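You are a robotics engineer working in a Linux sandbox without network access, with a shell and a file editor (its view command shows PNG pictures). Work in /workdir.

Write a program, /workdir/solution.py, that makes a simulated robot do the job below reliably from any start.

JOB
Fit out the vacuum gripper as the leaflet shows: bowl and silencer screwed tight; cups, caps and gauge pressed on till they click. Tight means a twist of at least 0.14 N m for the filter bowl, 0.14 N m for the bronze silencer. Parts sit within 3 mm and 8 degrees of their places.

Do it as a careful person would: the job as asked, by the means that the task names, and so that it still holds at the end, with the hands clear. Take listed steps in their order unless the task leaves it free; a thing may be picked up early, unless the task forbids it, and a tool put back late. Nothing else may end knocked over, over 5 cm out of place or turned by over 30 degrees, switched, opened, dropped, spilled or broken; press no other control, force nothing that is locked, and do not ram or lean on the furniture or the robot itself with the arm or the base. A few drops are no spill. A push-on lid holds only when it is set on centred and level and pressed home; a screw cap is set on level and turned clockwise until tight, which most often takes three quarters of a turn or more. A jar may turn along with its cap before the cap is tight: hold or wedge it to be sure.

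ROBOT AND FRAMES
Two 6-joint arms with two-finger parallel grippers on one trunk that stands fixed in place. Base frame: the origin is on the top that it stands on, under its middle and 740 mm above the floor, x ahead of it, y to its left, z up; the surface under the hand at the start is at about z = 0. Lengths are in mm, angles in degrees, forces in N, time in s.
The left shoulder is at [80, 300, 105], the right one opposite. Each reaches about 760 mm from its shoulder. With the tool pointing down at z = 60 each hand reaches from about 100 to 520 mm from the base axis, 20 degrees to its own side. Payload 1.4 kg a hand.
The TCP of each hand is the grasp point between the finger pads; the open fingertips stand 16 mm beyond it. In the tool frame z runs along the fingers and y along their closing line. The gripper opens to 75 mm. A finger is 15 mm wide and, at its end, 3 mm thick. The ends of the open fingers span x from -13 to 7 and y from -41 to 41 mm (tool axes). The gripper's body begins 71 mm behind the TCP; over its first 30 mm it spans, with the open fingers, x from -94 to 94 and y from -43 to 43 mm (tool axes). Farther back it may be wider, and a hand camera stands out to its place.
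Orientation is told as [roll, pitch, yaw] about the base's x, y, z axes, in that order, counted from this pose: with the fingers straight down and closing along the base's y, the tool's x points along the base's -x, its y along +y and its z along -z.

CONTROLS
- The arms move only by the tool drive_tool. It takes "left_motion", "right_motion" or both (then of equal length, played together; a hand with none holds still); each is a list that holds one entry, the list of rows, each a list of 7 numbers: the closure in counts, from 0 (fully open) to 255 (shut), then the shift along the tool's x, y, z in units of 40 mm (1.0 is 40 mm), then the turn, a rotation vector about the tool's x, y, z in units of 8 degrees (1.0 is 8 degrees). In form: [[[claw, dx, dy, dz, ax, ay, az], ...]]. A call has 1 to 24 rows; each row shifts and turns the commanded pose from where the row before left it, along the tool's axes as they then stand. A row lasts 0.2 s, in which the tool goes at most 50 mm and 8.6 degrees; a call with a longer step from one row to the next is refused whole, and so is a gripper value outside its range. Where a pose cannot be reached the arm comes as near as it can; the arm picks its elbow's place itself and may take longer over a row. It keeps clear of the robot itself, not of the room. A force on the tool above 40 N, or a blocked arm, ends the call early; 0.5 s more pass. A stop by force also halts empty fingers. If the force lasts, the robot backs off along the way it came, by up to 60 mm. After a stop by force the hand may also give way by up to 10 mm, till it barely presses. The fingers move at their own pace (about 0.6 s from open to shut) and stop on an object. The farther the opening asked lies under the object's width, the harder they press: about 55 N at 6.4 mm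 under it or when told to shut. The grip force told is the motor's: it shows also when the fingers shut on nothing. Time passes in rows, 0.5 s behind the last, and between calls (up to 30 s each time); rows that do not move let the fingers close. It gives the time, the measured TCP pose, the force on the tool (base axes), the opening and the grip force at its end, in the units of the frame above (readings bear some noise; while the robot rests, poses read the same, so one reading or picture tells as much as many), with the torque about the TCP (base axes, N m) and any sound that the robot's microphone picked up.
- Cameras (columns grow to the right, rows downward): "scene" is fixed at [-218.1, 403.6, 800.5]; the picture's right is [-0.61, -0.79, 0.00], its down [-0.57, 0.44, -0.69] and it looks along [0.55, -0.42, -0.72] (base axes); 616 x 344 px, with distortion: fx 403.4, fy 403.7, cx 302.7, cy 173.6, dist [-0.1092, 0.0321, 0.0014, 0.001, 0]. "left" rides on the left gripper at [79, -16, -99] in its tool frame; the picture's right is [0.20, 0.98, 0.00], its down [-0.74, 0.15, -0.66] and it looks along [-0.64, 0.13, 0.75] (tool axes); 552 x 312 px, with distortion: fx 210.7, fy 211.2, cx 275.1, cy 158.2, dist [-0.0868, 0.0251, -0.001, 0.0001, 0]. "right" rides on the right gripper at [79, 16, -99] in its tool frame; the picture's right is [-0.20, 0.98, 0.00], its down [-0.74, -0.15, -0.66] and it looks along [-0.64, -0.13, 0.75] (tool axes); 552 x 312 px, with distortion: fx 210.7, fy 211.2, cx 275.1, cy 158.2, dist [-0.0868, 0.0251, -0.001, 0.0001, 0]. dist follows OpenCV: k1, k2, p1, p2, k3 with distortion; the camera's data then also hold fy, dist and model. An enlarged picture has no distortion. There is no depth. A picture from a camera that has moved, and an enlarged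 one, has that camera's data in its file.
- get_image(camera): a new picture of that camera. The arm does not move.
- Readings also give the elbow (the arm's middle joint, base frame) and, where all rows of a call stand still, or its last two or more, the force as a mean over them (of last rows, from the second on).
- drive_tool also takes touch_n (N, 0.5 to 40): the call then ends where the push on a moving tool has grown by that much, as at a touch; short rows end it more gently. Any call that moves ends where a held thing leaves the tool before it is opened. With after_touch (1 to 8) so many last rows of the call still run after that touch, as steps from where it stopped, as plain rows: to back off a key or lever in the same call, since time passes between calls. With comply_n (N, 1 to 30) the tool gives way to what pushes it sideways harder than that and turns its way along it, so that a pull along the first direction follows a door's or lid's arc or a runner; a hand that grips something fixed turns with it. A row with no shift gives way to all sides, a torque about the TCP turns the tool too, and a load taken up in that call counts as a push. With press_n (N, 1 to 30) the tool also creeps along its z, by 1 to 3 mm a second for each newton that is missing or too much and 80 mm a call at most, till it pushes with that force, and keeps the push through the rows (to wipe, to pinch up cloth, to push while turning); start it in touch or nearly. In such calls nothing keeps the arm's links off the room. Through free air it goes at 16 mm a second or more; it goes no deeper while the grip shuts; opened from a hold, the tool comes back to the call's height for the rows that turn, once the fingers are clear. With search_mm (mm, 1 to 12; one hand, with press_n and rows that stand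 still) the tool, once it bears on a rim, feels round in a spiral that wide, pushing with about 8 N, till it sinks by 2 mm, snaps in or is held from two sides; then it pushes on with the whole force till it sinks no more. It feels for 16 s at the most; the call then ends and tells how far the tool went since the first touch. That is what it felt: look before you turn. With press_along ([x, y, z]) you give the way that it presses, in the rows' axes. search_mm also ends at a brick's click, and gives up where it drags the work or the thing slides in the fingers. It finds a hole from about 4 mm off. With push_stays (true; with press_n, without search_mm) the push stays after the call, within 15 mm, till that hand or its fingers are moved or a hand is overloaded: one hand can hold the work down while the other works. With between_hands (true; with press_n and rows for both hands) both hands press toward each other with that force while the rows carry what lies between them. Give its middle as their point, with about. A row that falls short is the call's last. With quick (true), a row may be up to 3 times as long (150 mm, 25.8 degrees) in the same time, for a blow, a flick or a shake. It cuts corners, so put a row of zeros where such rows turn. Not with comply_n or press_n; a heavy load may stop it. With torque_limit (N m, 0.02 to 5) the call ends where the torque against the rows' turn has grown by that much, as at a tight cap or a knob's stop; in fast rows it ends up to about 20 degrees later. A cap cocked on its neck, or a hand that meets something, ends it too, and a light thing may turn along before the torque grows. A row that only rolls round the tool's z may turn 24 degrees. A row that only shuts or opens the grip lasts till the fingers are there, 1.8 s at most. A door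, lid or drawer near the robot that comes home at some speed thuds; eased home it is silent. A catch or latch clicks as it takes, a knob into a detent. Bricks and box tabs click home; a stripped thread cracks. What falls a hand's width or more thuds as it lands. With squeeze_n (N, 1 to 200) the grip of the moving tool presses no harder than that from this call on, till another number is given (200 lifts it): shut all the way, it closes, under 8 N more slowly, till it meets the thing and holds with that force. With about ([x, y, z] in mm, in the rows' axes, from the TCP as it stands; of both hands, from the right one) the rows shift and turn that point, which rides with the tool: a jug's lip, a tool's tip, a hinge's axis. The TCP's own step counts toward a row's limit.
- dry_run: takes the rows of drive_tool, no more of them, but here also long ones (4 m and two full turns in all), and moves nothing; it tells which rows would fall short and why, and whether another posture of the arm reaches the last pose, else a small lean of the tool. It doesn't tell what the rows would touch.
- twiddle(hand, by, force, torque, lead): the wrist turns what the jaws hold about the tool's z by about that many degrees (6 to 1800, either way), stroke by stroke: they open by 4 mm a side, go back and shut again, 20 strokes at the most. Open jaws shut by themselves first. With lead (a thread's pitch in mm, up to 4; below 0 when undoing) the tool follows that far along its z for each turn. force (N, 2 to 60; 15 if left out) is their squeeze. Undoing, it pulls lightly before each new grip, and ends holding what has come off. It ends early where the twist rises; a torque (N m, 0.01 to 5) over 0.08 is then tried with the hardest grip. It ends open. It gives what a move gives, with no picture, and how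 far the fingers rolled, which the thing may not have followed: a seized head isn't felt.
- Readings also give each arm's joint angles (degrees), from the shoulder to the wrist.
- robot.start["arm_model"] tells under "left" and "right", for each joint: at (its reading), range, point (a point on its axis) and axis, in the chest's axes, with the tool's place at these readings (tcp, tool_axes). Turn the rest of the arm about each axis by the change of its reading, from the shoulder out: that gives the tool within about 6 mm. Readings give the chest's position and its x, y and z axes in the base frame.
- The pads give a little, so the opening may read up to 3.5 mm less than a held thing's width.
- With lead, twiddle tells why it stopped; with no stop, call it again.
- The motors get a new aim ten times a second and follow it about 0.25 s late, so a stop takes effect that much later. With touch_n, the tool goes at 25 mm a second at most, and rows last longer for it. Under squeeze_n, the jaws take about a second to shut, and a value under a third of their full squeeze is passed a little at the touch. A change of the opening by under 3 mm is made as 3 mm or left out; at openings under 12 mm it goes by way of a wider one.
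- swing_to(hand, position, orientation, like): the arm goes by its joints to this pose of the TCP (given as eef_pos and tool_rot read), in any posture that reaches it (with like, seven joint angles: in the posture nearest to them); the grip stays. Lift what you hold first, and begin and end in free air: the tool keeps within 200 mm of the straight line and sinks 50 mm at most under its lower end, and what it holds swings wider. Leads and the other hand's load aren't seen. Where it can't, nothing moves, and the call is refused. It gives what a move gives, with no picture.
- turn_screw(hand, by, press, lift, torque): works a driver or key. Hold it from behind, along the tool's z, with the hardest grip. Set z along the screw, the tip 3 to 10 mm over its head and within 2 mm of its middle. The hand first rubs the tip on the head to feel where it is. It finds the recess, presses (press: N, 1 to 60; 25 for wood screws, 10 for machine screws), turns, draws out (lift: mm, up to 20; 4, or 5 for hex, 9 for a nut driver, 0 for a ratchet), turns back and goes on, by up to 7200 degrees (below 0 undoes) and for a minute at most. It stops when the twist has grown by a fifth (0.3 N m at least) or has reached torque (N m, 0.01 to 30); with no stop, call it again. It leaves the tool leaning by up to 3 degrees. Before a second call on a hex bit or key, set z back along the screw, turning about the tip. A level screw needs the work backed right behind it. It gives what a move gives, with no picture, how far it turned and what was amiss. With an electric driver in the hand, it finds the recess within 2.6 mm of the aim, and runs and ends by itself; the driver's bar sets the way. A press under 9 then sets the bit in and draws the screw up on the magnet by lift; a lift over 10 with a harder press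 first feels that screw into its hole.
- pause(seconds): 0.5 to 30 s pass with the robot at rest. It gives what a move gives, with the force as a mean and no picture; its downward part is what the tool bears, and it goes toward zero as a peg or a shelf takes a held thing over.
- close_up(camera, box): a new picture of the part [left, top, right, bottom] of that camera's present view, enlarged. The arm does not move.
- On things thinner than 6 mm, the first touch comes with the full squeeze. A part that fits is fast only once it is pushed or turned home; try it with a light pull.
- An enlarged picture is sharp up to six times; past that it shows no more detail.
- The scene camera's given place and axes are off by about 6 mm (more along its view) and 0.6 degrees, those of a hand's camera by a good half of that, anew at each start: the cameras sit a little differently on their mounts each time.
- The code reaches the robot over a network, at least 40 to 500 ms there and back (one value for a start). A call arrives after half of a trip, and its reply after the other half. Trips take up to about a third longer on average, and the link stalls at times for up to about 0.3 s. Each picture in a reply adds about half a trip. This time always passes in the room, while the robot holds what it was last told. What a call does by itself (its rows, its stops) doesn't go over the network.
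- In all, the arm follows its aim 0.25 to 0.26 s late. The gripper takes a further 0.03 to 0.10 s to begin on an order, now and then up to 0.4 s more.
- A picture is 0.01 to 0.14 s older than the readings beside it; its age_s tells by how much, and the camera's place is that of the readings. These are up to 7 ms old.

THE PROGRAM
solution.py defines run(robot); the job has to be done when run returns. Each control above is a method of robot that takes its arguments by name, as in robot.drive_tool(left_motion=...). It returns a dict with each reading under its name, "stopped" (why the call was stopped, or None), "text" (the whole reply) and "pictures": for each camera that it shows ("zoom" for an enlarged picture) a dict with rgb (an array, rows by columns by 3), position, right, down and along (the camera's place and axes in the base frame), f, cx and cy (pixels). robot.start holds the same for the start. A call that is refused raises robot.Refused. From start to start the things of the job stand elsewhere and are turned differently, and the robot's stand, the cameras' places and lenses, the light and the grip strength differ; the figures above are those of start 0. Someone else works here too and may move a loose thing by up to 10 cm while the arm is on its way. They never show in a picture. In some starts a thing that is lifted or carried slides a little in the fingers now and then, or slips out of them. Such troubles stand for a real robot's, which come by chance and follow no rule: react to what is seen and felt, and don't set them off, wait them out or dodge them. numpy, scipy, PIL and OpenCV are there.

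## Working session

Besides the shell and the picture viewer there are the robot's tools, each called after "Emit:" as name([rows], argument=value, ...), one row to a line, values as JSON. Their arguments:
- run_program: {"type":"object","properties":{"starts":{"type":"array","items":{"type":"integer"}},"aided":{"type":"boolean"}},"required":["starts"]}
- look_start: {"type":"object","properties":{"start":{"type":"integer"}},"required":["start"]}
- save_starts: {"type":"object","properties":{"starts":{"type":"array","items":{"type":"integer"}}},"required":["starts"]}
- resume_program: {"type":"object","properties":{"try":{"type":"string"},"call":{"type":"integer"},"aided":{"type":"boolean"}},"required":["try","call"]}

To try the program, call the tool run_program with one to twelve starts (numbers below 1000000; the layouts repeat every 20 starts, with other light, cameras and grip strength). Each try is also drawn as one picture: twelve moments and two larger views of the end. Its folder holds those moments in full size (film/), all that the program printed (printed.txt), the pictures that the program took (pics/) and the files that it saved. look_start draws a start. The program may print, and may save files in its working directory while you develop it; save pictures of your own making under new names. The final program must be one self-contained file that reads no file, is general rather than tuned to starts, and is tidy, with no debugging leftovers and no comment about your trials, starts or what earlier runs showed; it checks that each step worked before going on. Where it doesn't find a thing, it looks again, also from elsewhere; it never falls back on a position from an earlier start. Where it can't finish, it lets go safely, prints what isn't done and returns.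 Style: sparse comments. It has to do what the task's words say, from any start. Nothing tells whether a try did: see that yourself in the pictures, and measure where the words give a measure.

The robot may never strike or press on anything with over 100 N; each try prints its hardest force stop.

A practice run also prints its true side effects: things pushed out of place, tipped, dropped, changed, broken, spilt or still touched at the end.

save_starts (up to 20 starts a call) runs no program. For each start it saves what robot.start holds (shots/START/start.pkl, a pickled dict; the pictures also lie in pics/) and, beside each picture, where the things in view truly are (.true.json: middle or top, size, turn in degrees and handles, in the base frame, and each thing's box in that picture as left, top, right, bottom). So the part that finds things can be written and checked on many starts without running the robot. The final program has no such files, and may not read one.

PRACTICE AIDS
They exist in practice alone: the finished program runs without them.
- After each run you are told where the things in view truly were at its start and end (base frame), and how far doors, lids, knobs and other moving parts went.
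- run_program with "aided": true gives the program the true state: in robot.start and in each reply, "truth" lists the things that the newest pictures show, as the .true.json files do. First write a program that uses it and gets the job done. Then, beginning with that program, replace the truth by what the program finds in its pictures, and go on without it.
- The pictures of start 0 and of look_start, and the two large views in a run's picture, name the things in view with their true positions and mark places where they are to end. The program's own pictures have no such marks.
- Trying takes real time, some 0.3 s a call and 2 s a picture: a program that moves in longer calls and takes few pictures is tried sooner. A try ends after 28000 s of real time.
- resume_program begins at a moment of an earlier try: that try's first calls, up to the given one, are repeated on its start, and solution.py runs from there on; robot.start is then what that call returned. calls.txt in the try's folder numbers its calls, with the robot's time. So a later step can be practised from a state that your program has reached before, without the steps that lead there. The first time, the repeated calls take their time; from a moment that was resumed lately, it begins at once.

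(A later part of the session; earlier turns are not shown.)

```bash
cd /workdir; cat src/c_vision.py src/c_zfind.py
```

```text
# ---------------------------------------------------------------- pictures and edge fitting

def hidden(P, eye, things):
    """Which points are covered, seen from the eye, by things given as (shape, pose)."""
    ray = unit(eye - P)
    covered = np.zeros(len(P), bool)
    for shape, T in things:
        to = move(T, shape.centre) - P
        t = (to * ray).sum(1)
        i = np.flatnonzero(~covered & (t > -shape.bound) & ((to * to).sum(1) - t * t < shape.bound ** 2))
        if len(i):
            back = inv(T)
            covered[i] = shape.blocks(move(back, P[i]), unit(ray[i] @ back[:3, :3].T))
    return covered


def sample(image, u):
    flat = u.reshape(len(u), -1, 2).astype(np.float32)
    values = cv2.remap(image, flat[..., 0], flat[..., 1], cv2.INTER_LINEAR, borderMode=cv2.BORDER_REPLICATE)
    return values.reshape(u.shape[:-1] + image.shape[2:])


class View:
    """A picture; T is the camera's pose, at first as it was read."""
    BORDER = 160

    def __init__(self, picture):
        self.rgb = np.asarray(picture['rgb'], np.float32)
        self.f, self.middle = picture['f'], np.array([picture['cx'], picture['cy']])
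        axes = Rot.from_matrix(np.array([picture['right'], picture['down'], picture['along']]).T)
        self.T = pose(picture['position'], axes.as_matrix())
        self.size = np.array(self.rgb.shape[1::-1])
        self.masked = np.zeros(self.rgb.shape[:2], np.uint8)
        self.tone = np.sqrt(self.rgb / 255 + .01)
        self.smooth = cv2.GaussianBlur(self.tone, (0, 0), .7)
        self.grain = np.median(norm(self.smooth[:, 2:] - self.smooth[:, :-2], axis=2)) / 2
        self.edge_maps = None

    def pixel(self, Q):
        return Q[..., :2] / np.maximum(Q[..., 2:], 1) * self.f + self.middle

    def project(self, P):
        return self.pixel(move(inv(self.T), P))

    def ground(self, u, z):
        ray = np.concatenate([(u - self.middle) / self.f, np.ones(np.shape(u)[:-1] + (1,))], -1) @ self.T[:3, :3].T
        return self.T[:3, 3] + ray * (z - self.T[2, 3]) / np.minimum(ray[..., 2:], -1e-3)

    def shows(self, u):
        x, y = np.clip(u, 0, self.size - 1).astype(int).T
        return ((u > 2) & (u < self.size - 3)).all(1) & (self.masked[y, x] == 0)

    def hull(self, u, grow=0):
        mask = np.zeros_like(self.masked)
        corners = cv2.convexHull(np.round(np.clip(u, -1e4, 1e4)).astype(np.int32))
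        cv2.fillConvexPoly(mask, corners, 1)
        if grow:
            cv2.polylines(mask, [corners], True, 1, int(2 * grow))
        return mask

    def trace(self, M, P, D):
        """Pixels, edge normals and camera coordinates of edge points P with directions D under the pose M."""
        Q = move(M, P)
        u = self.pixel(Q)
        t = unit(self.pixel(Q + .05 * D @ M[:3, :3].T) - u)
        return u, np.c_[-t[:, 1], t[:, 0]], Q

    def nearest_edges(self, u, n, reach):
        s = np.arange(-reach - 1.5, reach + 1.6, .5)
        line = u[:, None] + s[:, None] * n[:, None]
        along = n[:, None, ::-1] * [1, -1]
        profile = sum(sample(self.smooth, line + k * along) for k in (-1.5, 0, 1.5)) / 3
        slope = norm(profile[:, 3:] - profile[:, :-3], axis=2) / 1.5
        a, b, c = slope[:, :-2], slope[:, 1:-1], slope[:, 2:]
        offset = (s[2:-3] + .25) + .25 * (a - c) / np.minimum(a - 2 * b + c, -1e-9)
        peak = (b >= a) & (b > c) & (b > max(.007, 1.7 * self.grain))
        strength = np.where(peak, np.minimum(b / .06, 1), 0)
        best = (np.sqrt(strength) * np.exp(-2 * np.minimum(abs(offset) / reach, 5) ** 2)).argmax(1)
        i = np.arange(len(u))
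        return np.where(peak[i, best], offset[i, best], 0), strength[i, best]

    def best_shifts(self, u, n, reach):
        """The shifts that lay the most edge points on edges of their direction, with their scores."""
        if self.edge_maps is None:
            soft = cv2.GaussianBlur(self.tone, (0, 0), 1.)
            gx, gy = cv2.Sobel(soft, cv2.CV_32F, 1, 0) / 8, cv2.Sobel(soft, cv2.CV_32F, 0, 1) / 8
            a, b = (gx * gx - gy * gy).sum(2), 2 * (gx * gy).sum(2)
            power, way = np.hypot(a, b), np.arctan2(b, a) / 2
            maps = [power / (power + .018 ** 2) * np.cos(way - k * np.pi / 8) ** 8 for k in range(8)]
            maps = [cv2.GaussianBlur(cv2.dilate(m, np.ones((2, 2))), (0, 0), 1.2) - .08 for m in maps]
            self.edge_maps = [np.pad(m * (self.masked == 0), self.BORDER) for m in maps]
        reach = int(min(reach, self.BORDER / 2 - 1))
        ways = np.round(np.arctan2(n[:, 1], n[:, 0]) * 8 / np.pi).astype(int) % 8
        near = ((u > -reach) & (u < self.size + reach)).all(1)
        total = np.zeros((2 * reach + 1,) * 2, np.float32)
        for (x, y), k in zip(np.round(u[near] + .5).astype(int) + self.BORDER - reach, ways[near]):
            total += self.edge_maps[k][y:y + 2 * reach + 1, x:x + 2 * reach + 1]
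        peaks = np.argwhere(total == cv2.dilate(total, np.ones((5, 5))))
        return [(total[y, x], np.array([x, y]) - reach) for y, x in peaks[np.argsort(-total[tuple(peaks.T)])[:4]]]


class Fit:
    """Fits a rigid set of things to the edges in a view.

    M takes the set's frame to the camera's. Each column of `freedom` is a twist in the
    set's frame (mm, degrees) of the size by which M may be wrong.
    """

    def __init__(self, view, things, M, freedom, covers=()):
        self.view, self.things, self.covers = view, things, list(covers)
        self.start, self.freedom = M, freedom
        self.x = np.zeros(freedom.shape[1])
        self.share = self.count = self.score = 0

    @property
    def M(self):
        return self.start @ twist(self.freedom @ self.x)

    def spread(self):
        return self.freedom @ inv(self.information) @ self.freedom.T

    def outline(self):
        eye = inv(self.M)[:3, 3]
        edges = []
        for shape, T in self.things:
            P, D = shape.edges(move(inv(T), eye))
            edges.append((move(T, P), D @ T[:3, :3].T))
        P, D = join(edges)
        Q = move(self.M, P)
        keep = (Q[:, 2] > 20) & (abs(self.view.pixel(Q) - self.view.size / 2) < self.view.size / 2 + 80).all(1)
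        keep[keep] = ~hidden(P[keep], eye, list(self.things) + self.covers)
        return P[keep], D[keep]

    def flow(self, P):
        """How the points' pixels change with x."""
        u = self.view.pixel(move(self.M, P))
        steps = [self.start @ twist(self.freedom @ (self.x + e)) for e in np.eye(len(self.x)) * 1e-3]
        return np.stack([self.view.pixel(move(M, P)) - u for M in steps], -1) * 1e3

    def guesses(self, spread=3., step=2.2):
        """Tries the ways in which the outline may deform, each with all shifts; the best come first."""
        P, D = self.outline()
        thin = slice(None, None, 1 + len(P) // 350)
        P, D = P[thin], D[thin]
        if len(P) < 12:
            return []
        flow = self.flow(P)
        shift = flow.mean(0)
        to_x = shift.T @ inv(shift @ shift.T + np.eye(2))
        still = np.eye(len(self.x)) - to_x @ shift
        _, sizes, modes = np.linalg.svd(((flow - shift) @ still).reshape(-1, len(self.x)), full_matrices=False)
        tries = np.zeros((1, len(self.x)))
        for size, mode in zip(sizes[:3] / np.sqrt(len(P)), modes @ still.T):
            n = min(int(.75 * spread * size / step), 3)
            tries = (tries[:, None] + np.arange(-n, n + 1)[:, None] * mode * .75 * spread / (n + .5)).reshape(-1, len(self.x))
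        reach = spread * norm(shift, 2) + 2
        found = []
        for x in self.x + tries:
            u, n, _ = self.view.trace(self.start @ twist(self.freedom @ x), P, D)
            found += [(score, x + to_x @ d) for score, d in self.view.best_shifts(u, n, reach)]
        distinct = []
        for _, x in sorted(found, key=lambda f: -f[0])[:60]:
            if all(np.sqrt(((flow @ (x - other)) ** 2).sum(1).mean()) > 3 for other in distinct):
                distinct.append(x)
        return distinct

    def solve(self, tries=5):
        """The best of the fits that grow from the first guesses; more are tried while none is good."""
        fits = [self]
        for k, x in enumerate(self.guesses()[:7]):
            if k >= tries and max(fit.share for fit in fits) > .66:
                break
            fit = Fit(self.view, self.things, self.start, self.freedom, self.covers)
            fit.x = x
            fits.append(fit.refine() if 0 < fit.refine().share < .66 else fit)
        return max(fits, key=lambda fit: fit.score - fit.x @ fit.x / 4 if fit.count else -1e9)

    def refine(self, reaches=(6, 4, 3, 3, 2, 2)):
        for k, reach in enumerate(reaches):
            if k in (0, 2):
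                outline = self.outline()
            u, n, _ = self.view.trace(self.M, *outline)
            seen = self.view.shows(u)
            if seen.sum() < 12:
                self.share = self.count = self.score = 0
                return self
            gap, strength = self.view.nearest_edges(u[seen], n[seen], reach)
            J = (self.flow(outline[0][seen]) * n[seen, :, None]).sum(1)
            dx = np.zeros_like(self.x)
            for _ in range(6):
                w = strength / (1 + (4 * (gap - J @ dx) / reach) ** 2)
                self.information = J.T @ (J * w[:, None]) + np.eye(len(dx))
                dx = np.linalg.solve(self.information, J.T @ (w * gap) - self.x)
            self.x = self.x + dx
        hit = (strength > 0) & (abs(gap - J @ dx) < .8)
        self.count, self.share, self.score = hit.sum(), hit.mean(), np.sqrt(strength)[hit].sum()
        return self


def freedoms(shift, turn, about=(0, 0, 0), axes=np.eye(3)):
    """Twists along and around the given axes through a point; zero sizes are left out."""
    columns = [np.r_[s * a, 0, 0, 0] for s, a in zip(np.broadcast_to(shift, 3), axes.T) if s]
    columns += [np.r_[np.cross(about, np.radians(t * a)), t * a] for t, a in zip(np.broadcast_to(turn, 3), axes.T) if t]
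    return np.array(columns).T


# ---------------------------------------------------------------- finding things by colour

def tint_maps(view):
    """Masks of the pixels by their colour relative to the table's."""
    log = np.log(cv2.GaussianBlur(view.rgb, (0, 0), .8) + 8)
    colour = np.dstack([log[..., :2] - log[..., 2:], log.mean(2)])
    free = colour[view.masked == 0][::7]
    table = np.median(free[np.argsort(free[:, 0] + free[:, 1])[:len(free) // 3]], 0)
    like = free[norm((free - table)[:, :2], axis=1) < .1]
    red, green, light = np.moveaxis(colour - [*np.median(like[:, :2], 0), np.percentile(like[:, 2], 65)], 2, 0)
    maps = {'table': (np.hypot(red, green) < .12) & (light > -1.05), 'red': red > 2.4 * np.maximum(green, .08) + .25,
            'green': (green > .25) & (green > red + .15), 'warm': (red > .62) & (green > .3) & (red < 2.4 * green + .25)}
    plain = ~np.any(list(maps.values()), 0)
    maps.update(plain=plain, dark=plain & (light < -.3), light=plain & (light > -.8), white=plain & (light > -.05),
                glass=plain & (abs(light + .25) < .6))
    return maps


def locate(views, inside, outside, low, high, yaws):
    """Where a light thing stands, by points that lie on it and on the table around it; with a score up to 1."""
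    points = np.vstack([inside, outside])
    sign = np.r_[np.ones(len(inside)), -np.ones(len(outside))]
    maps = [tint_maps(view) for view in views]
    maps = [np.pad((m['light'] * 1. - m['table']) * (view.masked == 0), 1) for m, view in zip(maps, views)]
    for step in (16, 4):
        xy = np.mgrid[low[0]:high[0] + 1:step, low[1]:high[1] + 1:step].reshape(2, -1).T
        scores = []
        for yaw in yaws:
            P = np.pad(xy, ((0, 0), (0, 1)))[:, None] + points @ spin(Z * yaw).T
            votes = 0
            for view, m in zip(views, maps):
                u = np.clip(view.project(P) + 1.5, 0, view.size + 1).astype(int)
                votes = votes + m[u[..., 1], u[..., 0]]
            scores.append((np.clip(votes, -1, 1) * sign).mean(1))
        k, i = np.unravel_index(np.argmax(scores), np.shape(scores))
        best, low, high, yaws = (*xy[i], yaws[k]), xy[i] - 20, xy[i] + 20, yaws[k] + np.arange(-6, 6.1, 1.5)
    return np.array(best), np.max(scores)


def frame_points(low, high, margins):
    """Points (x, y) on rectangles that lie outside the given one by each of the margins."""
    points = []
    for m in margins:
        (x0, y0), (x1, y1) = np.array(low) - m, np.array(high) + m
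        points += [(x, y) for x in (x0, x1) for y in np.linspace(y0, y1, 9)]
        points += [(x, y) for y in (y0, y1) for x in np.linspace(x0, x1, 7)]
    return np.array(points)


def locate_manifold(views):
    inside, outside = (np.insert(frame_points((-55, -147), (55, 147), m), 2, DECK, 1) for m in [(-6, -20), (8, 25)])
    return locate(views, inside, outside, (150, -400), (550, 400), np.arange(0, 180, 10.))


def locate_leaflet(views):
    inside, outside = (frame_points((0, -210), (120, 210), m) for m in [(-4, -12), (5, 16)])
    inside, outside = (move(LEAFLET_LEAN, np.insert(p[p[:, 0] < 100, ::-1], 0, 0, 1)) for p in (inside, outside))
    (x, y, yaw), score = locate(views, inside, outside, (400, -450), (700, 450), np.arange(-40, 41, 8.))
    return pose((x, y, 0), spin(Z * yaw)) @ LEAFLET_LEAN, score


def hull_points(shape):
    if isinstance(shape, Box):
        return shape.corners
    return np.vstack([circle(shape.radius, z, 4)[0] for z in (shape.outline[:, 1].min(), shape.height)])


def patches(kind, eye):
    """Convex patches of one tint each that make up a part's look, from back to front."""
    o = kind.shape.outline
    pieces = [(a, b) for a, b in zip(o, o[1:]) if abs(b - a).max() > 2]
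    pieces.sort(key=lambda piece: -abs((piece[0][1] + piece[1][1]) / 2 - eye[2]))
    return [(np.vstack([circle(r + .01, z, 4)[0] for r, z in (a, b)]),
             next(tint for tint, top in kind.tints.items() if (a[1] + b[1]) / 2 < top)) for a, b in pieces]


def match(view, maps, look, T, key, reach):
    """Slides a thing's look over the tint maps; gives its score, up to 1, and the shift in pixels."""
    pixels = [view.project(move(T, points)) for points, _ in look]
    low, high = np.vstack(pixels).min(0), np.vstack(pixels).max(0)
    rim = int((high - low).min() / 7) + 2
    low, size = np.floor(low).astype(int) - rim, np.ceil(high - low).astype(int) + 2 * rim + 1
    if size.max() > 2 * view.size.max():
        return 0, np.zeros(2)
    names = sorted({tint for _, tint in look})
    painted = np.zeros(size[::-1], np.uint8)
    for u, (_, tint) in zip(pixels, look):
        cv2.fillConvexPoly(painted, cv2.convexHull(np.round(u - low).astype(np.int32)), names.index(tint) + 1)
    around = (cv2.dilate(painted, np.ones((2 * rim + 1,) * 2)) > 0) & (painted == 0)

    def votes(tint, where):
        window = cv2.warpAffine(maps[tint], np.c_[np.eye(2), reach - low], tuple(map(int, size + 2 * reach)), flags=cv2.INTER_NEAREST)
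        return cv2.matchTemplate(window, where.astype(np.float32), cv2.TM_CCORR)

    score = sum(votes(tint, painted == i + 1) for i, tint in enumerate(names)) - votes('+' + key, around)
    _, best, _, at = cv2.minMaxLoc(score)
    return best / (painted > 0).sum(), np.array(at) - reach


def blobs(view, mask, least, level=0):
    """The middles of the patches in a mask that cover so many square mm, with their areas."""
    _, _, stats, middles = cv2.connectedComponentsWithStats(cv2.morphologyEx(mask.astype(np.uint8), cv2.MORPH_OPEN, np.ones((2, 2))))
    areas = stats[1:, 4] * (move(inv(view.T), view.ground(middles[1:], level + 15))[:, 2] / view.f) ** 2
    return [(u, area) for u, area in zip(middles[1:], areas) if area > least]


def recognise(view, kinds, level=0):
    """The parts of these kinds, and the stand (as None), that rest on a level surface in view: (score, kind, pose)."""
    tints = tint_maps(view)
    maps = {tint: ((m * 2. - 1) * (view.masked == 0)).astype(np.float32) for tint, m in tints.items()}
    maps['glass'][tints['table']] = 0
    maps.update({'+' + tint: np.maximum(m, 0) for tint, m in maps.items()})
    found = []
    for kind in kinds:
        shape, key = (kind.shape, list(kind.tints)[-1]) if kind else (STAND, 'plain')
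        anchor = shape.centre + Z * (list(kind.tints.values())[0] / 2 if kind and len(kind.tints) > 1 else 0)
        poses = [pose(R=spin(Z * yaw)) for yaw in range(0, 180, 10)] if kind is None else [
            pose(Z * 21 * (kind is GAUGE and tilt == 0), spin(Z * yaw)) @ kind.resting(tilt)
            for tilt in kind.rests for yaw in range(0, 360 if tilt % 180 else 1, 15)]
        for u, area in blobs(view, maps[key] > 0, .4 * shape.bound ** 2, level):
            if area > 9 * shape.bound ** 2:
                continue
            tries = []
            for T in poses:
                height = level + move(T, anchor)[2]
                T = shifted(T, view.ground(u, height) - move(T, anchor))
                look = patches(kind, move(inv(T), view.T[:3, 3])) if kind else [(STAND.corners, 'plain')]
                score, d = match(view, maps, look, T, key, int(.6 * shape.bound * view.f / norm(T[:3, 3] - view.T[:3, 3])))
                tries.append((score, shifted(T, view.ground(u + d, height) - view.ground(u, height))))
            tries.sort(key=lambda t: -t[0])
            for score, T in tries[:4]:
                if score > max(.4, tries[0][0] - .12):
                    free = freedoms([2, 2, 3], [1, 1, 6], shape.centre, T[:3, :3].T)
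                    fit = Fit(view, [(shape, pose())], inv(view.T) @ T, free).refine()
                    found.append((score + fit.share + .05 * (T[2, 2] > .99), kind, T, fit, score))
    chosen = []
    for score, kind, T, fit, s0 in sorted(found, key=lambda f: -f[0]):
        if all((k is None) != (kind is None) and GAUGE in (k, kind) or norm((T - other)[:2, 3]) > 30 for _, k, other, *_ in chosen):
            chosen.append((score, kind, T, fit, s0))
    return chosen
```

```bash
cd /workdir; cat src/d_arm.py src/e_plan.py
```

```text
# ---------------------------------------------------------------- arms

ROW_UNITS = np.array([40, 40, 40, 8, 8, 8])
HIGH = np.array([0, 10, 65, 75, 90, 0])


class Trouble(Exception):
    pass


def hand_points(width):
    """Points on the outside of fingers, gripper body, wrist and camera, in the tool frame."""
    points = []
    for z, back, thick in [(16, -6, 3), (8, -12, 4.5), (0, -19, 6), (-11, -30, 8), (-22, -41, 13),
                           (-33, -54, 18), (-42, -75, 24), (-50, -97, 31), (-65, -97, 31)]:
        points += [(x, side * (width / 2 + t), z) for x in np.linspace(back, 7, 2 + int((7 - back) / 14))
                   for t in (0, thick) for side in (-1, 1)]
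    points += [(x, y, z) for x in (-95, -60, -25, 10) for y in (-48, -16, 16, 48) for z in (-60, -90)]
    points += [(-44 + 33 * np.cos(t), 33 * np.sin(t), z) for t in np.arange(6) * np.pi / 3 for z in (-130, -180, -230)]
    points += [(x, y, z) for x, z in [(30, -112), (55, -108), (70, -104), (87, -89), (101, -106), (84, -122)]
               for y in (-30, 0, 30)]
    return np.array(points, float)


def apart(A, B):
    """How much tool poses differ, a degree counting as nearly two mm."""
    return norm((A - B)[..., :3, :] * [70, 70, 70, 1], axis=(-2, -1))


def lowest(tools, points):
    return (tools[:, 2, :3] @ points.T).min(1) + tools[:, 2, 3]


def clearance(tools, points, things, most=45):
    """Least distance of the points, carried by each tool pose, from the table and the things."""
    P = (points @ tools[:, :3, :3].transpose(0, 2, 1) + tools[:, None, :3, 3]).reshape(-1, 3)
    least = np.minimum(P[:, 2] + np.tile(4 * (points[:, 2] > -25), len(tools)), most)
    order = np.argsort(P[:, 2])
    x, y, z = P[order].T.copy()
    for shape, T in things:
        middle, half = move(T, shape.centre), abs(T[:3, :3]) @ shape.half + most
        n = np.searchsorted(z, middle[2] + half[2])
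        near = order[:n][(abs(x[:n] - middle[0]) < half[0]) & (abs(y[:n] - middle[1]) < half[1])]
        if len(near):
            least[near] = np.minimum(least[near], shape.distance((P[near] - T[:3, 3]) @ T[:3, :3]))
    return least.reshape(len(tools), len(points)).min(1)


class Chain:
    """Kinematics of one arm, for many postures at once. Points in the arm's upright plane are complex numbers."""

    def __init__(self, model, chest):
        used = [0, 1, 3, 4, 5, 6]
        self.limits = np.array(model['range'])[used]
        points, axes = np.array(model['point'])[used] + chest, unit(np.array(model['axis'])[used])
        tool = pose(np.array(model['tcp']) + chest, Rot.from_matrix(np.array(model['tool_axes']).T).as_matrix())
        wrist = points[5] + axes[5] * ((points[4] - points[5]) @ axes[5])
        self.base, self.wrist = points[0] * [1, 1, 0], move(inv(tool), wrist)
        outward = unit((wrist - self.base) * [1, 1, 0]) + 1j * Z
        joints = (np.array([*points[1:4], wrist]) - self.base) @ outward
        self.shoulder, (self.upper, self.fore) = joints[0], abs(np.diff(joints[:3]))
        self.hand = (joints[3] - joints[2]) * np.exp(-1j * np.angle(1j * (tool[:3, 2] @ outward)))
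        self.signs = np.sign([axes[0, 2], 1, 1, 1, axes[4] @ outward.real, -axes[5] @ tool[:3, 2]])
        self.zero = np.array(model['at'])[used] - self.signs * self.angles(tool[None])[0][0]

    def angles(self, T):
        wrist = T[:, :3, 3] + T[:, :3, :3] @ self.wrist - self.base
        heading = np.arctan2(wrist[:, 1], wrist[:, 0])
        R = rolled(2, -heading) @ T[:, :3, :3] * [-1, 1, -1]
        pitch, yaw, roll = np.arctan2(R[:, 0, 2], R[:, 2, 2]), -np.arcsin(R[:, 1, 2].clip(-1, 1)), np.arctan2(R[:, 1, 0], R[:, 1, 1])
        span = norm(wrist[:, :2], axis=1) + 1j * wrist[:, 2] - self.hand * np.exp(-1j * pitch) - self.shoulder
        cos = (abs(span) ** 2 - self.upper ** 2 - self.fore ** 2) / (2 * self.upper * self.fore)
        bend = np.arccos(cos.clip(-1, 1))
        rise = -np.angle(span / (self.upper + self.fore * np.exp(-1j * bend)))
        return np.degrees(np.c_[heading, rise, bend, pitch - rise - bend, yaw, roll]), abs(cos) < .995

    def forward(self, q):
        """Tool poses, and how far the hand stands out from each of the three joints that bear it."""
        a = np.radians(self.signs * (np.atleast_2d(q) - self.zero))
        pitches = np.cumsum(a[:, 1:4], 1)
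        links = [self.upper, self.fore, self.hand] * np.exp(-1j * pitches)
        wrist = self.shoulder + links.sum(1)
        R = rolled(1, pitches[:, 2]) @ rolled(0, a[:, 4]) @ rolled(2, a[:, 5]) * [-1, 1, -1]
        T = np.tile(np.eye(4), (len(a), 1, 1))
        T[:, :3, :3] = rolled(2, a[:, 0]) @ R
        T[:, :3, 3] = self.base + np.c_[wrist.real * np.cos(a[:, 0]), wrist.real * np.sin(a[:, 0]), wrist.imag] - T[:, :3, :3] @ self.wrist
        return T, np.cumsum(links.real[:, ::-1], 1)[:, ::-1] + 35 * R[:, 0, 2:]

    def inverse(self, T):
        """Postures for the tool poses, and which of them are within the arm's length."""
        angles, within = self.angles(np.reshape(T, (-1, 4, 4)))
        return self.zero + self.signs * angles, within


class Calibration:
    """What the readings get wrong, learnt from pictures.

    The state holds the manifold's place (x, y, yaw) and, for each arm, six joint offsets,
    the sag of three joints and the six errors of the camera's mount.
    """
    SLOTS = {'left': slice(3, 18), 'right': slice(18, 33)}

    def __init__(self):
        self.x = np.r_[0, 0, 0, 2 * ([0] * 6 + [.4, .9, .7] + [0] * 6)].astype(float)
        self.x[0] = 350
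        self.cov = np.diag(np.r_[20, 20, 3, 2 * ([1.2, 1.2, 1.5, 2.5, 2.5, 2.5] + [.4] * 3 + [3.5] * 3 + [.25] * 3)] ** 2)

    def manifold(self, x=None):
        x = self.x if x is None else x
        return pose((x[0], x[1], DECK), spin(Z * x[2]))

    def slopes(self, misfit, x):
        here = misfit(x)
        return here, np.array([misfit(x + e) - here for e in np.eye(len(x)) * 1e-3]).T * 1e3

    def update(self, misfit, noise):
        x = self.x
        for _ in range(2):
            here, H = self.slopes(misfit, x)
            gain = self.cov @ H.T @ inv(H @ self.cov @ H.T + noise)
            x = self.x - gain @ (here + H @ (self.x - x))
        self.x, self.cov = x, self.cov - gain @ H @ self.cov


class Arm:
    def __init__(self, robot, side, calibration):
        self.robot, self.side, self.calibration = robot, side, calibration
        self.chain = Chain(robot.start['arm_model'][side], np.array(robot.start['chest position']))
        self.opening, self.held, self.hold, self.snapped = 75., None, None, False
        self.take(robot.start)
        self.command, self.free_lag, self.refused = self.read, Z * 0, []
        self.nominal_mount = inv(self.read) @ View(robot.start['pictures'][side]).T

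    def take(self, reply):
        self.reply = reply
        self.read = pose(reply[self.side + '_eef_pos'], tool_axes(*reply[self.side + '_tool_rot']))
        self.q = self.chain.inverse(self.read)[0][0]
        self.width = reply[self.side + '_width']
        self.force, self.torque = np.array(reply[self.side + '_wrist_force']), np.array(reply[self.side + '_torque'])
        self.snapped |= 'snap' in reply['text'] or 'click' in reply['text']
        return reply

    def holding(self):
        return self.held is not None and self.width > .45 * self.held.kind.width

    def heading(self, point):
        return np.degrees(np.arctan2(*(point - self.chain.base)[1::-1]))

    def errors(self, x):
        return (self.calibration.x if x is None else x)[Calibration.SLOTS[self.side]]

    def joint_errors(self, q, x=None):
        e = self.errors(x)
        return e[:6] + np.pad(self.chain.forward(q)[1] / 300 * e[6:9], ((0, 0), (1, 2)))

    def true_tools(self, q, x=None):
        return self.chain.forward(q + self.joint_errors(q, x))[0]

    def tool(self, x=None):
        return self.true_tools(self.q, x)[0]

    def mount(self, x=None):
        return self.nominal_mount @ twist(self.errors(x)[9:])

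    def postures(self, tools):
        """Joint readings that put the true tool at these poses, and their margins."""
        true, within = self.chain.inverse(tools)
        q = true - self.joint_errors(true - self.joint_errors(true))
        room = np.minimum(q - self.chain.limits[:, 0], self.chain.limits[:, 1] - q).min(1)
        return q, np.where(within, room, -90)

    def look(self, zoom, point=None):
        """A picture around a point of the tool frame, with the fingers masked."""
        whole = self.robot.start['pictures'][self.side]
        size = np.array(np.shape(whole['rgb'])[1::-1])
        Q = move(inv(self.mount()), Z * 16. if point is None else point)
        half = size / 2 / zoom
        middle = np.clip(Q[:2] / max(Q[2], 1) * whole['f'] + [whole['cx'], whole['cy']], half, size - half)
        box = [int(round(v)) for v in (*(middle - half), *(middle + half))]
        view = View(self.robot.close_up(camera=self.side, box=box)['pictures']['zoom'])
        view.T = self.tool() @ self.mount()
        self.mask_hand(view, self.width)
        return view

    def mask_hand(self, view, width):
        for points in [(piece + Y * width / 2) * [1, side, 1] for piece in FINGER for side in (-1, 1)] + [PALM]:
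            view.masked |= view.hull(view.pixel(move(inv(self.mount()), points)), view.f / 130)

    def rows(self, reads, start=None):
        start = self.chain.forward(self.q)[0][0] if start is None else start
        claw = float(np.clip(255 * (1 - self.opening / 75), 0, 255))
        steps = [twist_of(inv(a) @ b) for a, b in zip([start, *reads], reads)]
        return [[claw, *map(float, step / ROW_UNITS)] for step in steps]

    def drive(self, rows, **options):
        """Plays the rows; True if all of them were done."""
        for i in range(0, len(rows), 24):
            reply = self.take(self.robot.drive_tool(**{self.side + '_motion': [rows[i:i + 24]]}, **options))
            if reply['stopped'] or 'out of reach' in reply['text']:
                self.command = self.read
                return False
            for row in rows[i:i + 24]:
                self.command = self.command @ twist(np.array(row[1:]) * ROW_UNITS)
        return True

    def lag(self):
        """How far the tool is from where it was sent; it grows with the push on it."""
        return self.read[:3, 3] - self.command[:3, 3]

    def wait(self, rows=1, **options):
        return self.drive(self.rows(self.chain.forward(np.tile(self.q, (rows, 1)))[0]), **options)

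    def spread(self, opening, **options):
        self.opening = opening
        return self.wait(**options)

    def line(self, goal, step=12., turn=4., **options):
        start, end = self.chain.forward(np.vstack([self.q, self.postures(goal)[0]]))[0]
        way = twist_of(inv(start) @ end)
        n = int(max(norm(way[:3]) / step, norm(way[3:]) / turn)) + 1
        return self.drive(self.rows([blend(start, end, (i + 1) / n) for i in range(n)] + [end]), **options)

    def settle(self, goal, within, slack, tries=4):
        """Corrects till the tool is within so many mm of the goal, sideways and in height."""
        for k in range(tries):
            error = goal[:3, 3] - self.tool()[:3, 3]
            if norm(error[:2]) < within and abs(error[2]) < slack and norm(twist_of(inv(self.tool()) @ goal)[3:]) < 1:
                break
            if not self.line(blend(self.tool(), goal, .7 if k else .9), 6., 2.):
                return False
        return True

    def foot(self, site):
        return (inv(site) @ self.tool() @ self.hold)[:3, 3]

    def steer(self, site, shift, step=5.):
        """Shifts the held part in the site's axes and brings its axis nearer to the site's."""
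        T = self.tool() @ self.hold
        R = spin(.6 * spin_of(turn_onto(T[:3, 2], site[:3, 2]))) @ T[:3, :3]
        return self.line(pose(T[:3, 3] + site[:3, :3] @ shift, R) @ inv(self.hold), step)

    def pressed(self):
        return (self.lag() - self.free_lag)[2]

    def lower(self, site, height, give):
        """Steers the held part down over the site till its foot is at the height or it snaps in.

        False if the arm gives that many mm before, or the foot strays."""
        for _ in range(40):
            foot, pressed = self.foot(site), self.pressed()
            if self.snapped or norm(foot[:2]) > 3.5:
                break
            if foot[2] < height:
                return True
            step = (give - pressed) / 2 if pressed > 4 else (foot[2] - height - 6) / 2
            if pressed > give or self.force[2] > 33:
                break
            if not self.steer(site, np.r_[-.6 * foot[:2] * (pressed < 4), -np.clip(step, 2.5, 8)]):
                break
        return self.snapped

    def turn(self, site, degrees, step=7.5, **options):
        """Turns the tool about the site's axis."""
        n = int(abs(degrees) / step) + 1
        tools = np.array([site @ pose(R=spin(Z * degrees * min(i + 1, n) / n)) @ inv(site) @ self.tool() for i in range(n + 1)])
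        return self.drive(self.rows(self.chain.forward(self.postures(tools)[0])[0]), **options)

    def unload(self, rise=0):
        """Takes the push off the tool by sending it to where it is."""
        goal = shifted(self.read, Z * rise - self.free_lag)
        n = int(norm(goal[:3, 3] - self.command[:3, 3]) / 10) + 1
        self.drive(self.rows([blend(self.command, goal, (i + 1) / n) for i in range(n)] + [goal], self.command))

    def rise(self, height, step=12.):
        """Straight up, leaning the tool where the wrist would not allow that."""
        self.line(self.true_tools(self.raised(self.q, height))[0], step)

    def raised(self, q, height):
        T = shifted(self.true_tools(q)[0], Z * height)
        outward = unit((T[:3, 3] - self.chain.base) * [1, 1, 0])
        leaned = [pose(T[:3, 3], spin(np.cross(outward, Z) * lean) @ T[:3, :3]) for lean in range(0, 50, 3)]
        postures, margin = self.postures(np.array(leaned))
        return postures[np.argmax(margin > 2)] if margin.max() > 2 else q

    def path(self, corners, pace):
        """Postures along straight lines in joint space, a row's length apart and eased at both ends."""
        dense = np.vstack([np.linspace(a, b, 40) for a, b in zip(corners, corners[1:])])
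        T = self.chain.forward(dense)[0]
        turns = norm(spin_of(T[:-1, :3, :3].transpose(0, 2, 1) @ T[1:, :3, :3]), axis=1)
        length = np.r_[0, np.cumsum(np.maximum(norm(np.diff(T[:, :3, 3], axis=0), axis=1) / pace, turns / 7.) + 1e-6)]
        n = int(length[-1]) + 3
        steps = np.minimum(1, np.minimum(np.arange(1, n + 1) / 2, np.arange(n, 0, -1) / 3))
        at = np.cumsum(steps) / steps.sum() * length[-1]
        return np.array([np.interp(at, length, joint) for joint in dense.T]).T

    def allowed(self, postures):
        some = postures[np.linspace(0, len(postures) - 1, min(24, len(postures))).round().astype(int)]
        reply = self.robot.dry_run(**{self.side + '_motion': [self.rows(self.chain.forward(some)[0])]})
        return 'would fall short' not in reply['text']

    def route(self, goal, points, things):
        """A way through free air to the goal posture, or None. It keeps above loose things, which may have moved."""
        ends = self.true_tools(np.array([self.q, goal]))
        room, low = np.minimum(clearance(ends, points, things), 12), lowest(ends, points)

        def free(a, b):
            tools = self.true_tools(self.path([a, b], 12.))
            away = apart(tools[:, None], ends)
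            aside = norm(tools[:, None, :2, 3] - ends[:, :2, 3], axis=2)
            return ((lowest(tools, points) > np.minimum(62, (low - 12 + .7 * aside).min(1))).all()
                    and (clearance(tools, points, things) > np.minimum(20, (room - 3 + away / 6).min(1))).all())

        random = np.random.default_rng(len(self.refused))
        mixed = self.q + (goal - self.q) * random.integers(0, 3, (80, 6)) / 2
        mixed += random.uniform(0, 1, (80, 1)) * [0, 1, 1, 1, 1, 0] * (HIGH - mixed) + random.normal(0, [12, 4, 4, 8, 8, 15], (80, 6))
        mixed = mixed.clip(self.chain.limits[:, 0] + 4, self.chain.limits[:, 1] - 4)
        nodes = np.array([self.q, goal] + [self.raised(q, height) for q in (self.q, goal) for height in (20, 45, 75, 120)]
                         + list(mixed[clearance(self.true_tools(mixed), points, things) > 25]))
        tools = self.true_tools(nodes)
        lengths, checked = 30 + apart(tools[:, None], tools) + norm(nodes[:, None] - nodes, axis=2), set()
        while True:
            before = dijkstra(lengths, indices=0, return_predecessors=True)[1]
            way = [1]
            while way[0] > 0:
                way.insert(0, before[way[0]])
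            if way[0] < 0:
                return None
            legs = list(zip(way, way[1:]))
            for a, b in legs:
                if (a, b) not in checked and not free(nodes[a], nodes[b]):
                    break
                checked.add((a, b))
            else:
                path = self.path(nodes[way], 32.)
                if self.allowed(path):
                    return path
                a, b = max(legs, key=lambda leg: lengths[leg])
                if not self.allowed(np.array([goal])):
                    return None
            lengths[a, b] = lengths[b, a] = np.inf

    def follow(self, path):
        reads = self.chain.forward(path)[0]
        fading = np.clip(1 - np.arange(1, len(path) + 1) / 6, 0, 1)
        offset = twist_of(inv(self.read) @ self.command)
        return self.drive(self.rows([T @ twist(offset * s) for T, s in zip(reads, fading)], self.command))


# ---------------------------------------------------------------- planning

LEANS = (0, 7, 14, 21, 28)
TURNS = np.array([pose(R=spin(Z * turn)) for turn in range(0, 360, 10)])
HARD = 60


def rate(arm, tools, rise, points, things):
    """A cost for each tool pose, low where it and the pose above it are roomy and well in reach."""
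    cost = np.full(len(tools), 1e4)
    i = np.flatnonzero((tools[:, 2, 2] < -.45) & (abs(tools[:, 2, 1]) < .2))
    both = np.stack([tools[i], pose(Z * rise) @ tools[i]], 1)
    q, margin = arm.postures(both.reshape(-1, 4, 4))
    margin = margin.reshape(-1, 2).min(1)
    room = np.zeros(len(i))
    room[margin > 1] = clearance(both[margin > 1].reshape(-1, 4, 4), points, things, 30).reshape(-1, 2).min(1)
    cost[i] = 40 / np.maximum(room - 1.5, .01) + 30 / np.maximum(margin - 1, .01) + abs(q[::2, 5]) / 100
    for tool in arm.refused:
        cost[apart(tools, tool) < 35] += 2 * HARD
    return cost


class Planner:
    """Finds the cheapest way for a part to its place: straight there, or by way of the table."""

    def __init__(self, bench, part, place):
        self.arms, self.part, self.kind, self.things = bench.arms, part, part.kind, bench.obstacles(part)
        self.goal = bench.calibration.manifold() @ pose((*place, part.kind.seat))
        self.open, self.ajar = hand_points(part.kind.opening), hand_points(part.kind.width + 11)
        self.known_stops = {}

    def mountings(self, arm, hold):
        """Tool poses all round the place, and their costs."""
        kind, tools, lean = self.kind, self.goal @ TURNS @ inv(hold), angle(hold[:3, 2], -Z)
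        cost = rate(arm, tools, kind.clear - kind.seat + 10, self.ajar, self.things)
        if kind.lead:
            strokes = np.cumprod([np.roll(cost < HARD, k) for k in range(24)], 0).sum(0)
            return cost + 60 / np.maximum(strokes - 2, .1) + (lean / 4.5) ** 2, tools
        return cost + (lean / 9) ** 2, tools

    def spots(self, arms, count):
        """Free places on the table within reach of these arms, the best first."""
        grid = np.array([(x, y, 0.) for x in range(120, 480, 20) for y in range(-520, 521, 20)])
        room = np.min([shape.distance(move(inv(T), grid + Z * 15)) for shape, T in self.things], 0)
        reach = np.max([abs(norm(grid - arm.chain.base, axis=1) - 320) for arm in arms], 0)
        merit = np.minimum(room, 90) - np.maximum(reach - 60, 0) / 2 - norm(grid - self.part.centre, axis=1) / 40
        merit[room < self.kind.shape.bound + 12] = -np.inf
        for _ in range(count):
            best = grid[merit.argmax()]
            merit[norm(grid - best, axis=1) < 45] = -np.inf
            yield best

    def stops(self, arm):
        """Poses in which this arm may leave the part on the table, with the cost of going on from there."""
        kind, upright = self.kind, self.part.standing
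        rest, last, hold = min(((self.mountings(other, kind.hold(lean))[0].min(), other, kind.hold(lean))
                                for other in self.arms for lean in LEANS), key=lambda way: way[0])
        poses, costs = [], []
        for spot in [*self.spots((arm, last), 5), *self.spots((arm,), 0 if arm is last or upright else 3)]:
            around = pose(spot) @ TURNS
            again = rate(last, around @ inv(hold), kind.grip + 18, self.open, self.things).min()
            for tilt in kind.stands:
                poses.append(around @ kind.resting(tilt))
                costs.append(np.full(len(around), rest + 10 + (again if upright else min(again, 25)) + abs(tilt) / 2))
            if not upright:
                holds = [kind.hold(lean) @ flip for lean in (-48, 58) for flip in TURNS[::18]]
                tools = np.vstack([around @ kind.resting(90) @ inv(other) for other in holds])
                again = np.min([rate(other, tools, kind.width + 14, self.open, self.things).reshape(4, -1) for other in self.arms], (0, 1))
                for tilt in (90, 108):
                    poses += [around @ kind.resting(tilt) @ flip for flip in TURNS[::18]]
                    costs += [rest + 45 + np.minimum(again, 40) + (tilt - 90) / 3] * 2
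        return np.reshape(poses, (-1, 4, 4)), np.ravel(costs)

    def onward(self, arm, hold, direct=True, limit=1e4):
        """The cheapest next move with the part in this hold: its cost and a pose on the table, or None to mount it."""
        best = self.mountings(arm, hold)[0].min() if direct else 1e4, None
        if min(best[0], limit) > 22:
            if arm not in self.known_stops:
                self.known_stops[arm] = self.stops(arm)
            poses, costs = self.known_stops[arm]
            i = np.flatnonzero(costs + 3 < min(best[0], limit))
            if len(i):
                costs = costs[i] + rate(arm, poses[i] @ inv(hold), 25, self.ajar, self.things)
                best = min(best, (costs.min(), poses[i[costs.argmin()]]), key=lambda way: way[0])
        return best

    def pick(self):
        """The cheapest grasp by which the part gets to its place: cost, arm, tool pose and hold."""
        part, picks = self.part, []
        for arm in self.arms:
            for lean in LEANS if part.standing else range(-180, 180, 6):
                hold = self.kind.hold(lean)
                tools = part.T @ TURNS @ inv(hold)
                if tools[:, 2, 2].min() < -.45:
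                    cost = rate(arm, tools, part.hover, self.open, self.things) + 40 * abs(tools[:, 2, 1])
                    cost += (np.degrees(np.arccos(-tools[:, 2, 2].clip(-1, 1))) / 18) ** 2
                    for i in np.argsort(cost)[:6 * (cost.min() < HARD)]:
                        eye = (tools[i] @ arm.mount())[:3, 3]
                        cost[i] -= 6 * (~hidden(move(part.T, self.kind.points[::3]), eye, self.things)).mean()
                    picks.append((cost.min() + 6, arm, tools[cost.argmin()], hold))
        best = 1e4, None, None, None
        for cost, arm, tool, hold in sorted(picks, key=lambda pick: pick[0]):
            if cost < min(HARD, best[0] - 3):
                cost += self.onward(arm, hold, limit=best[0] - cost)[0]
                best = min(best, (cost, arm, tool, hold), key=lambda way: way[0])
        return best
```

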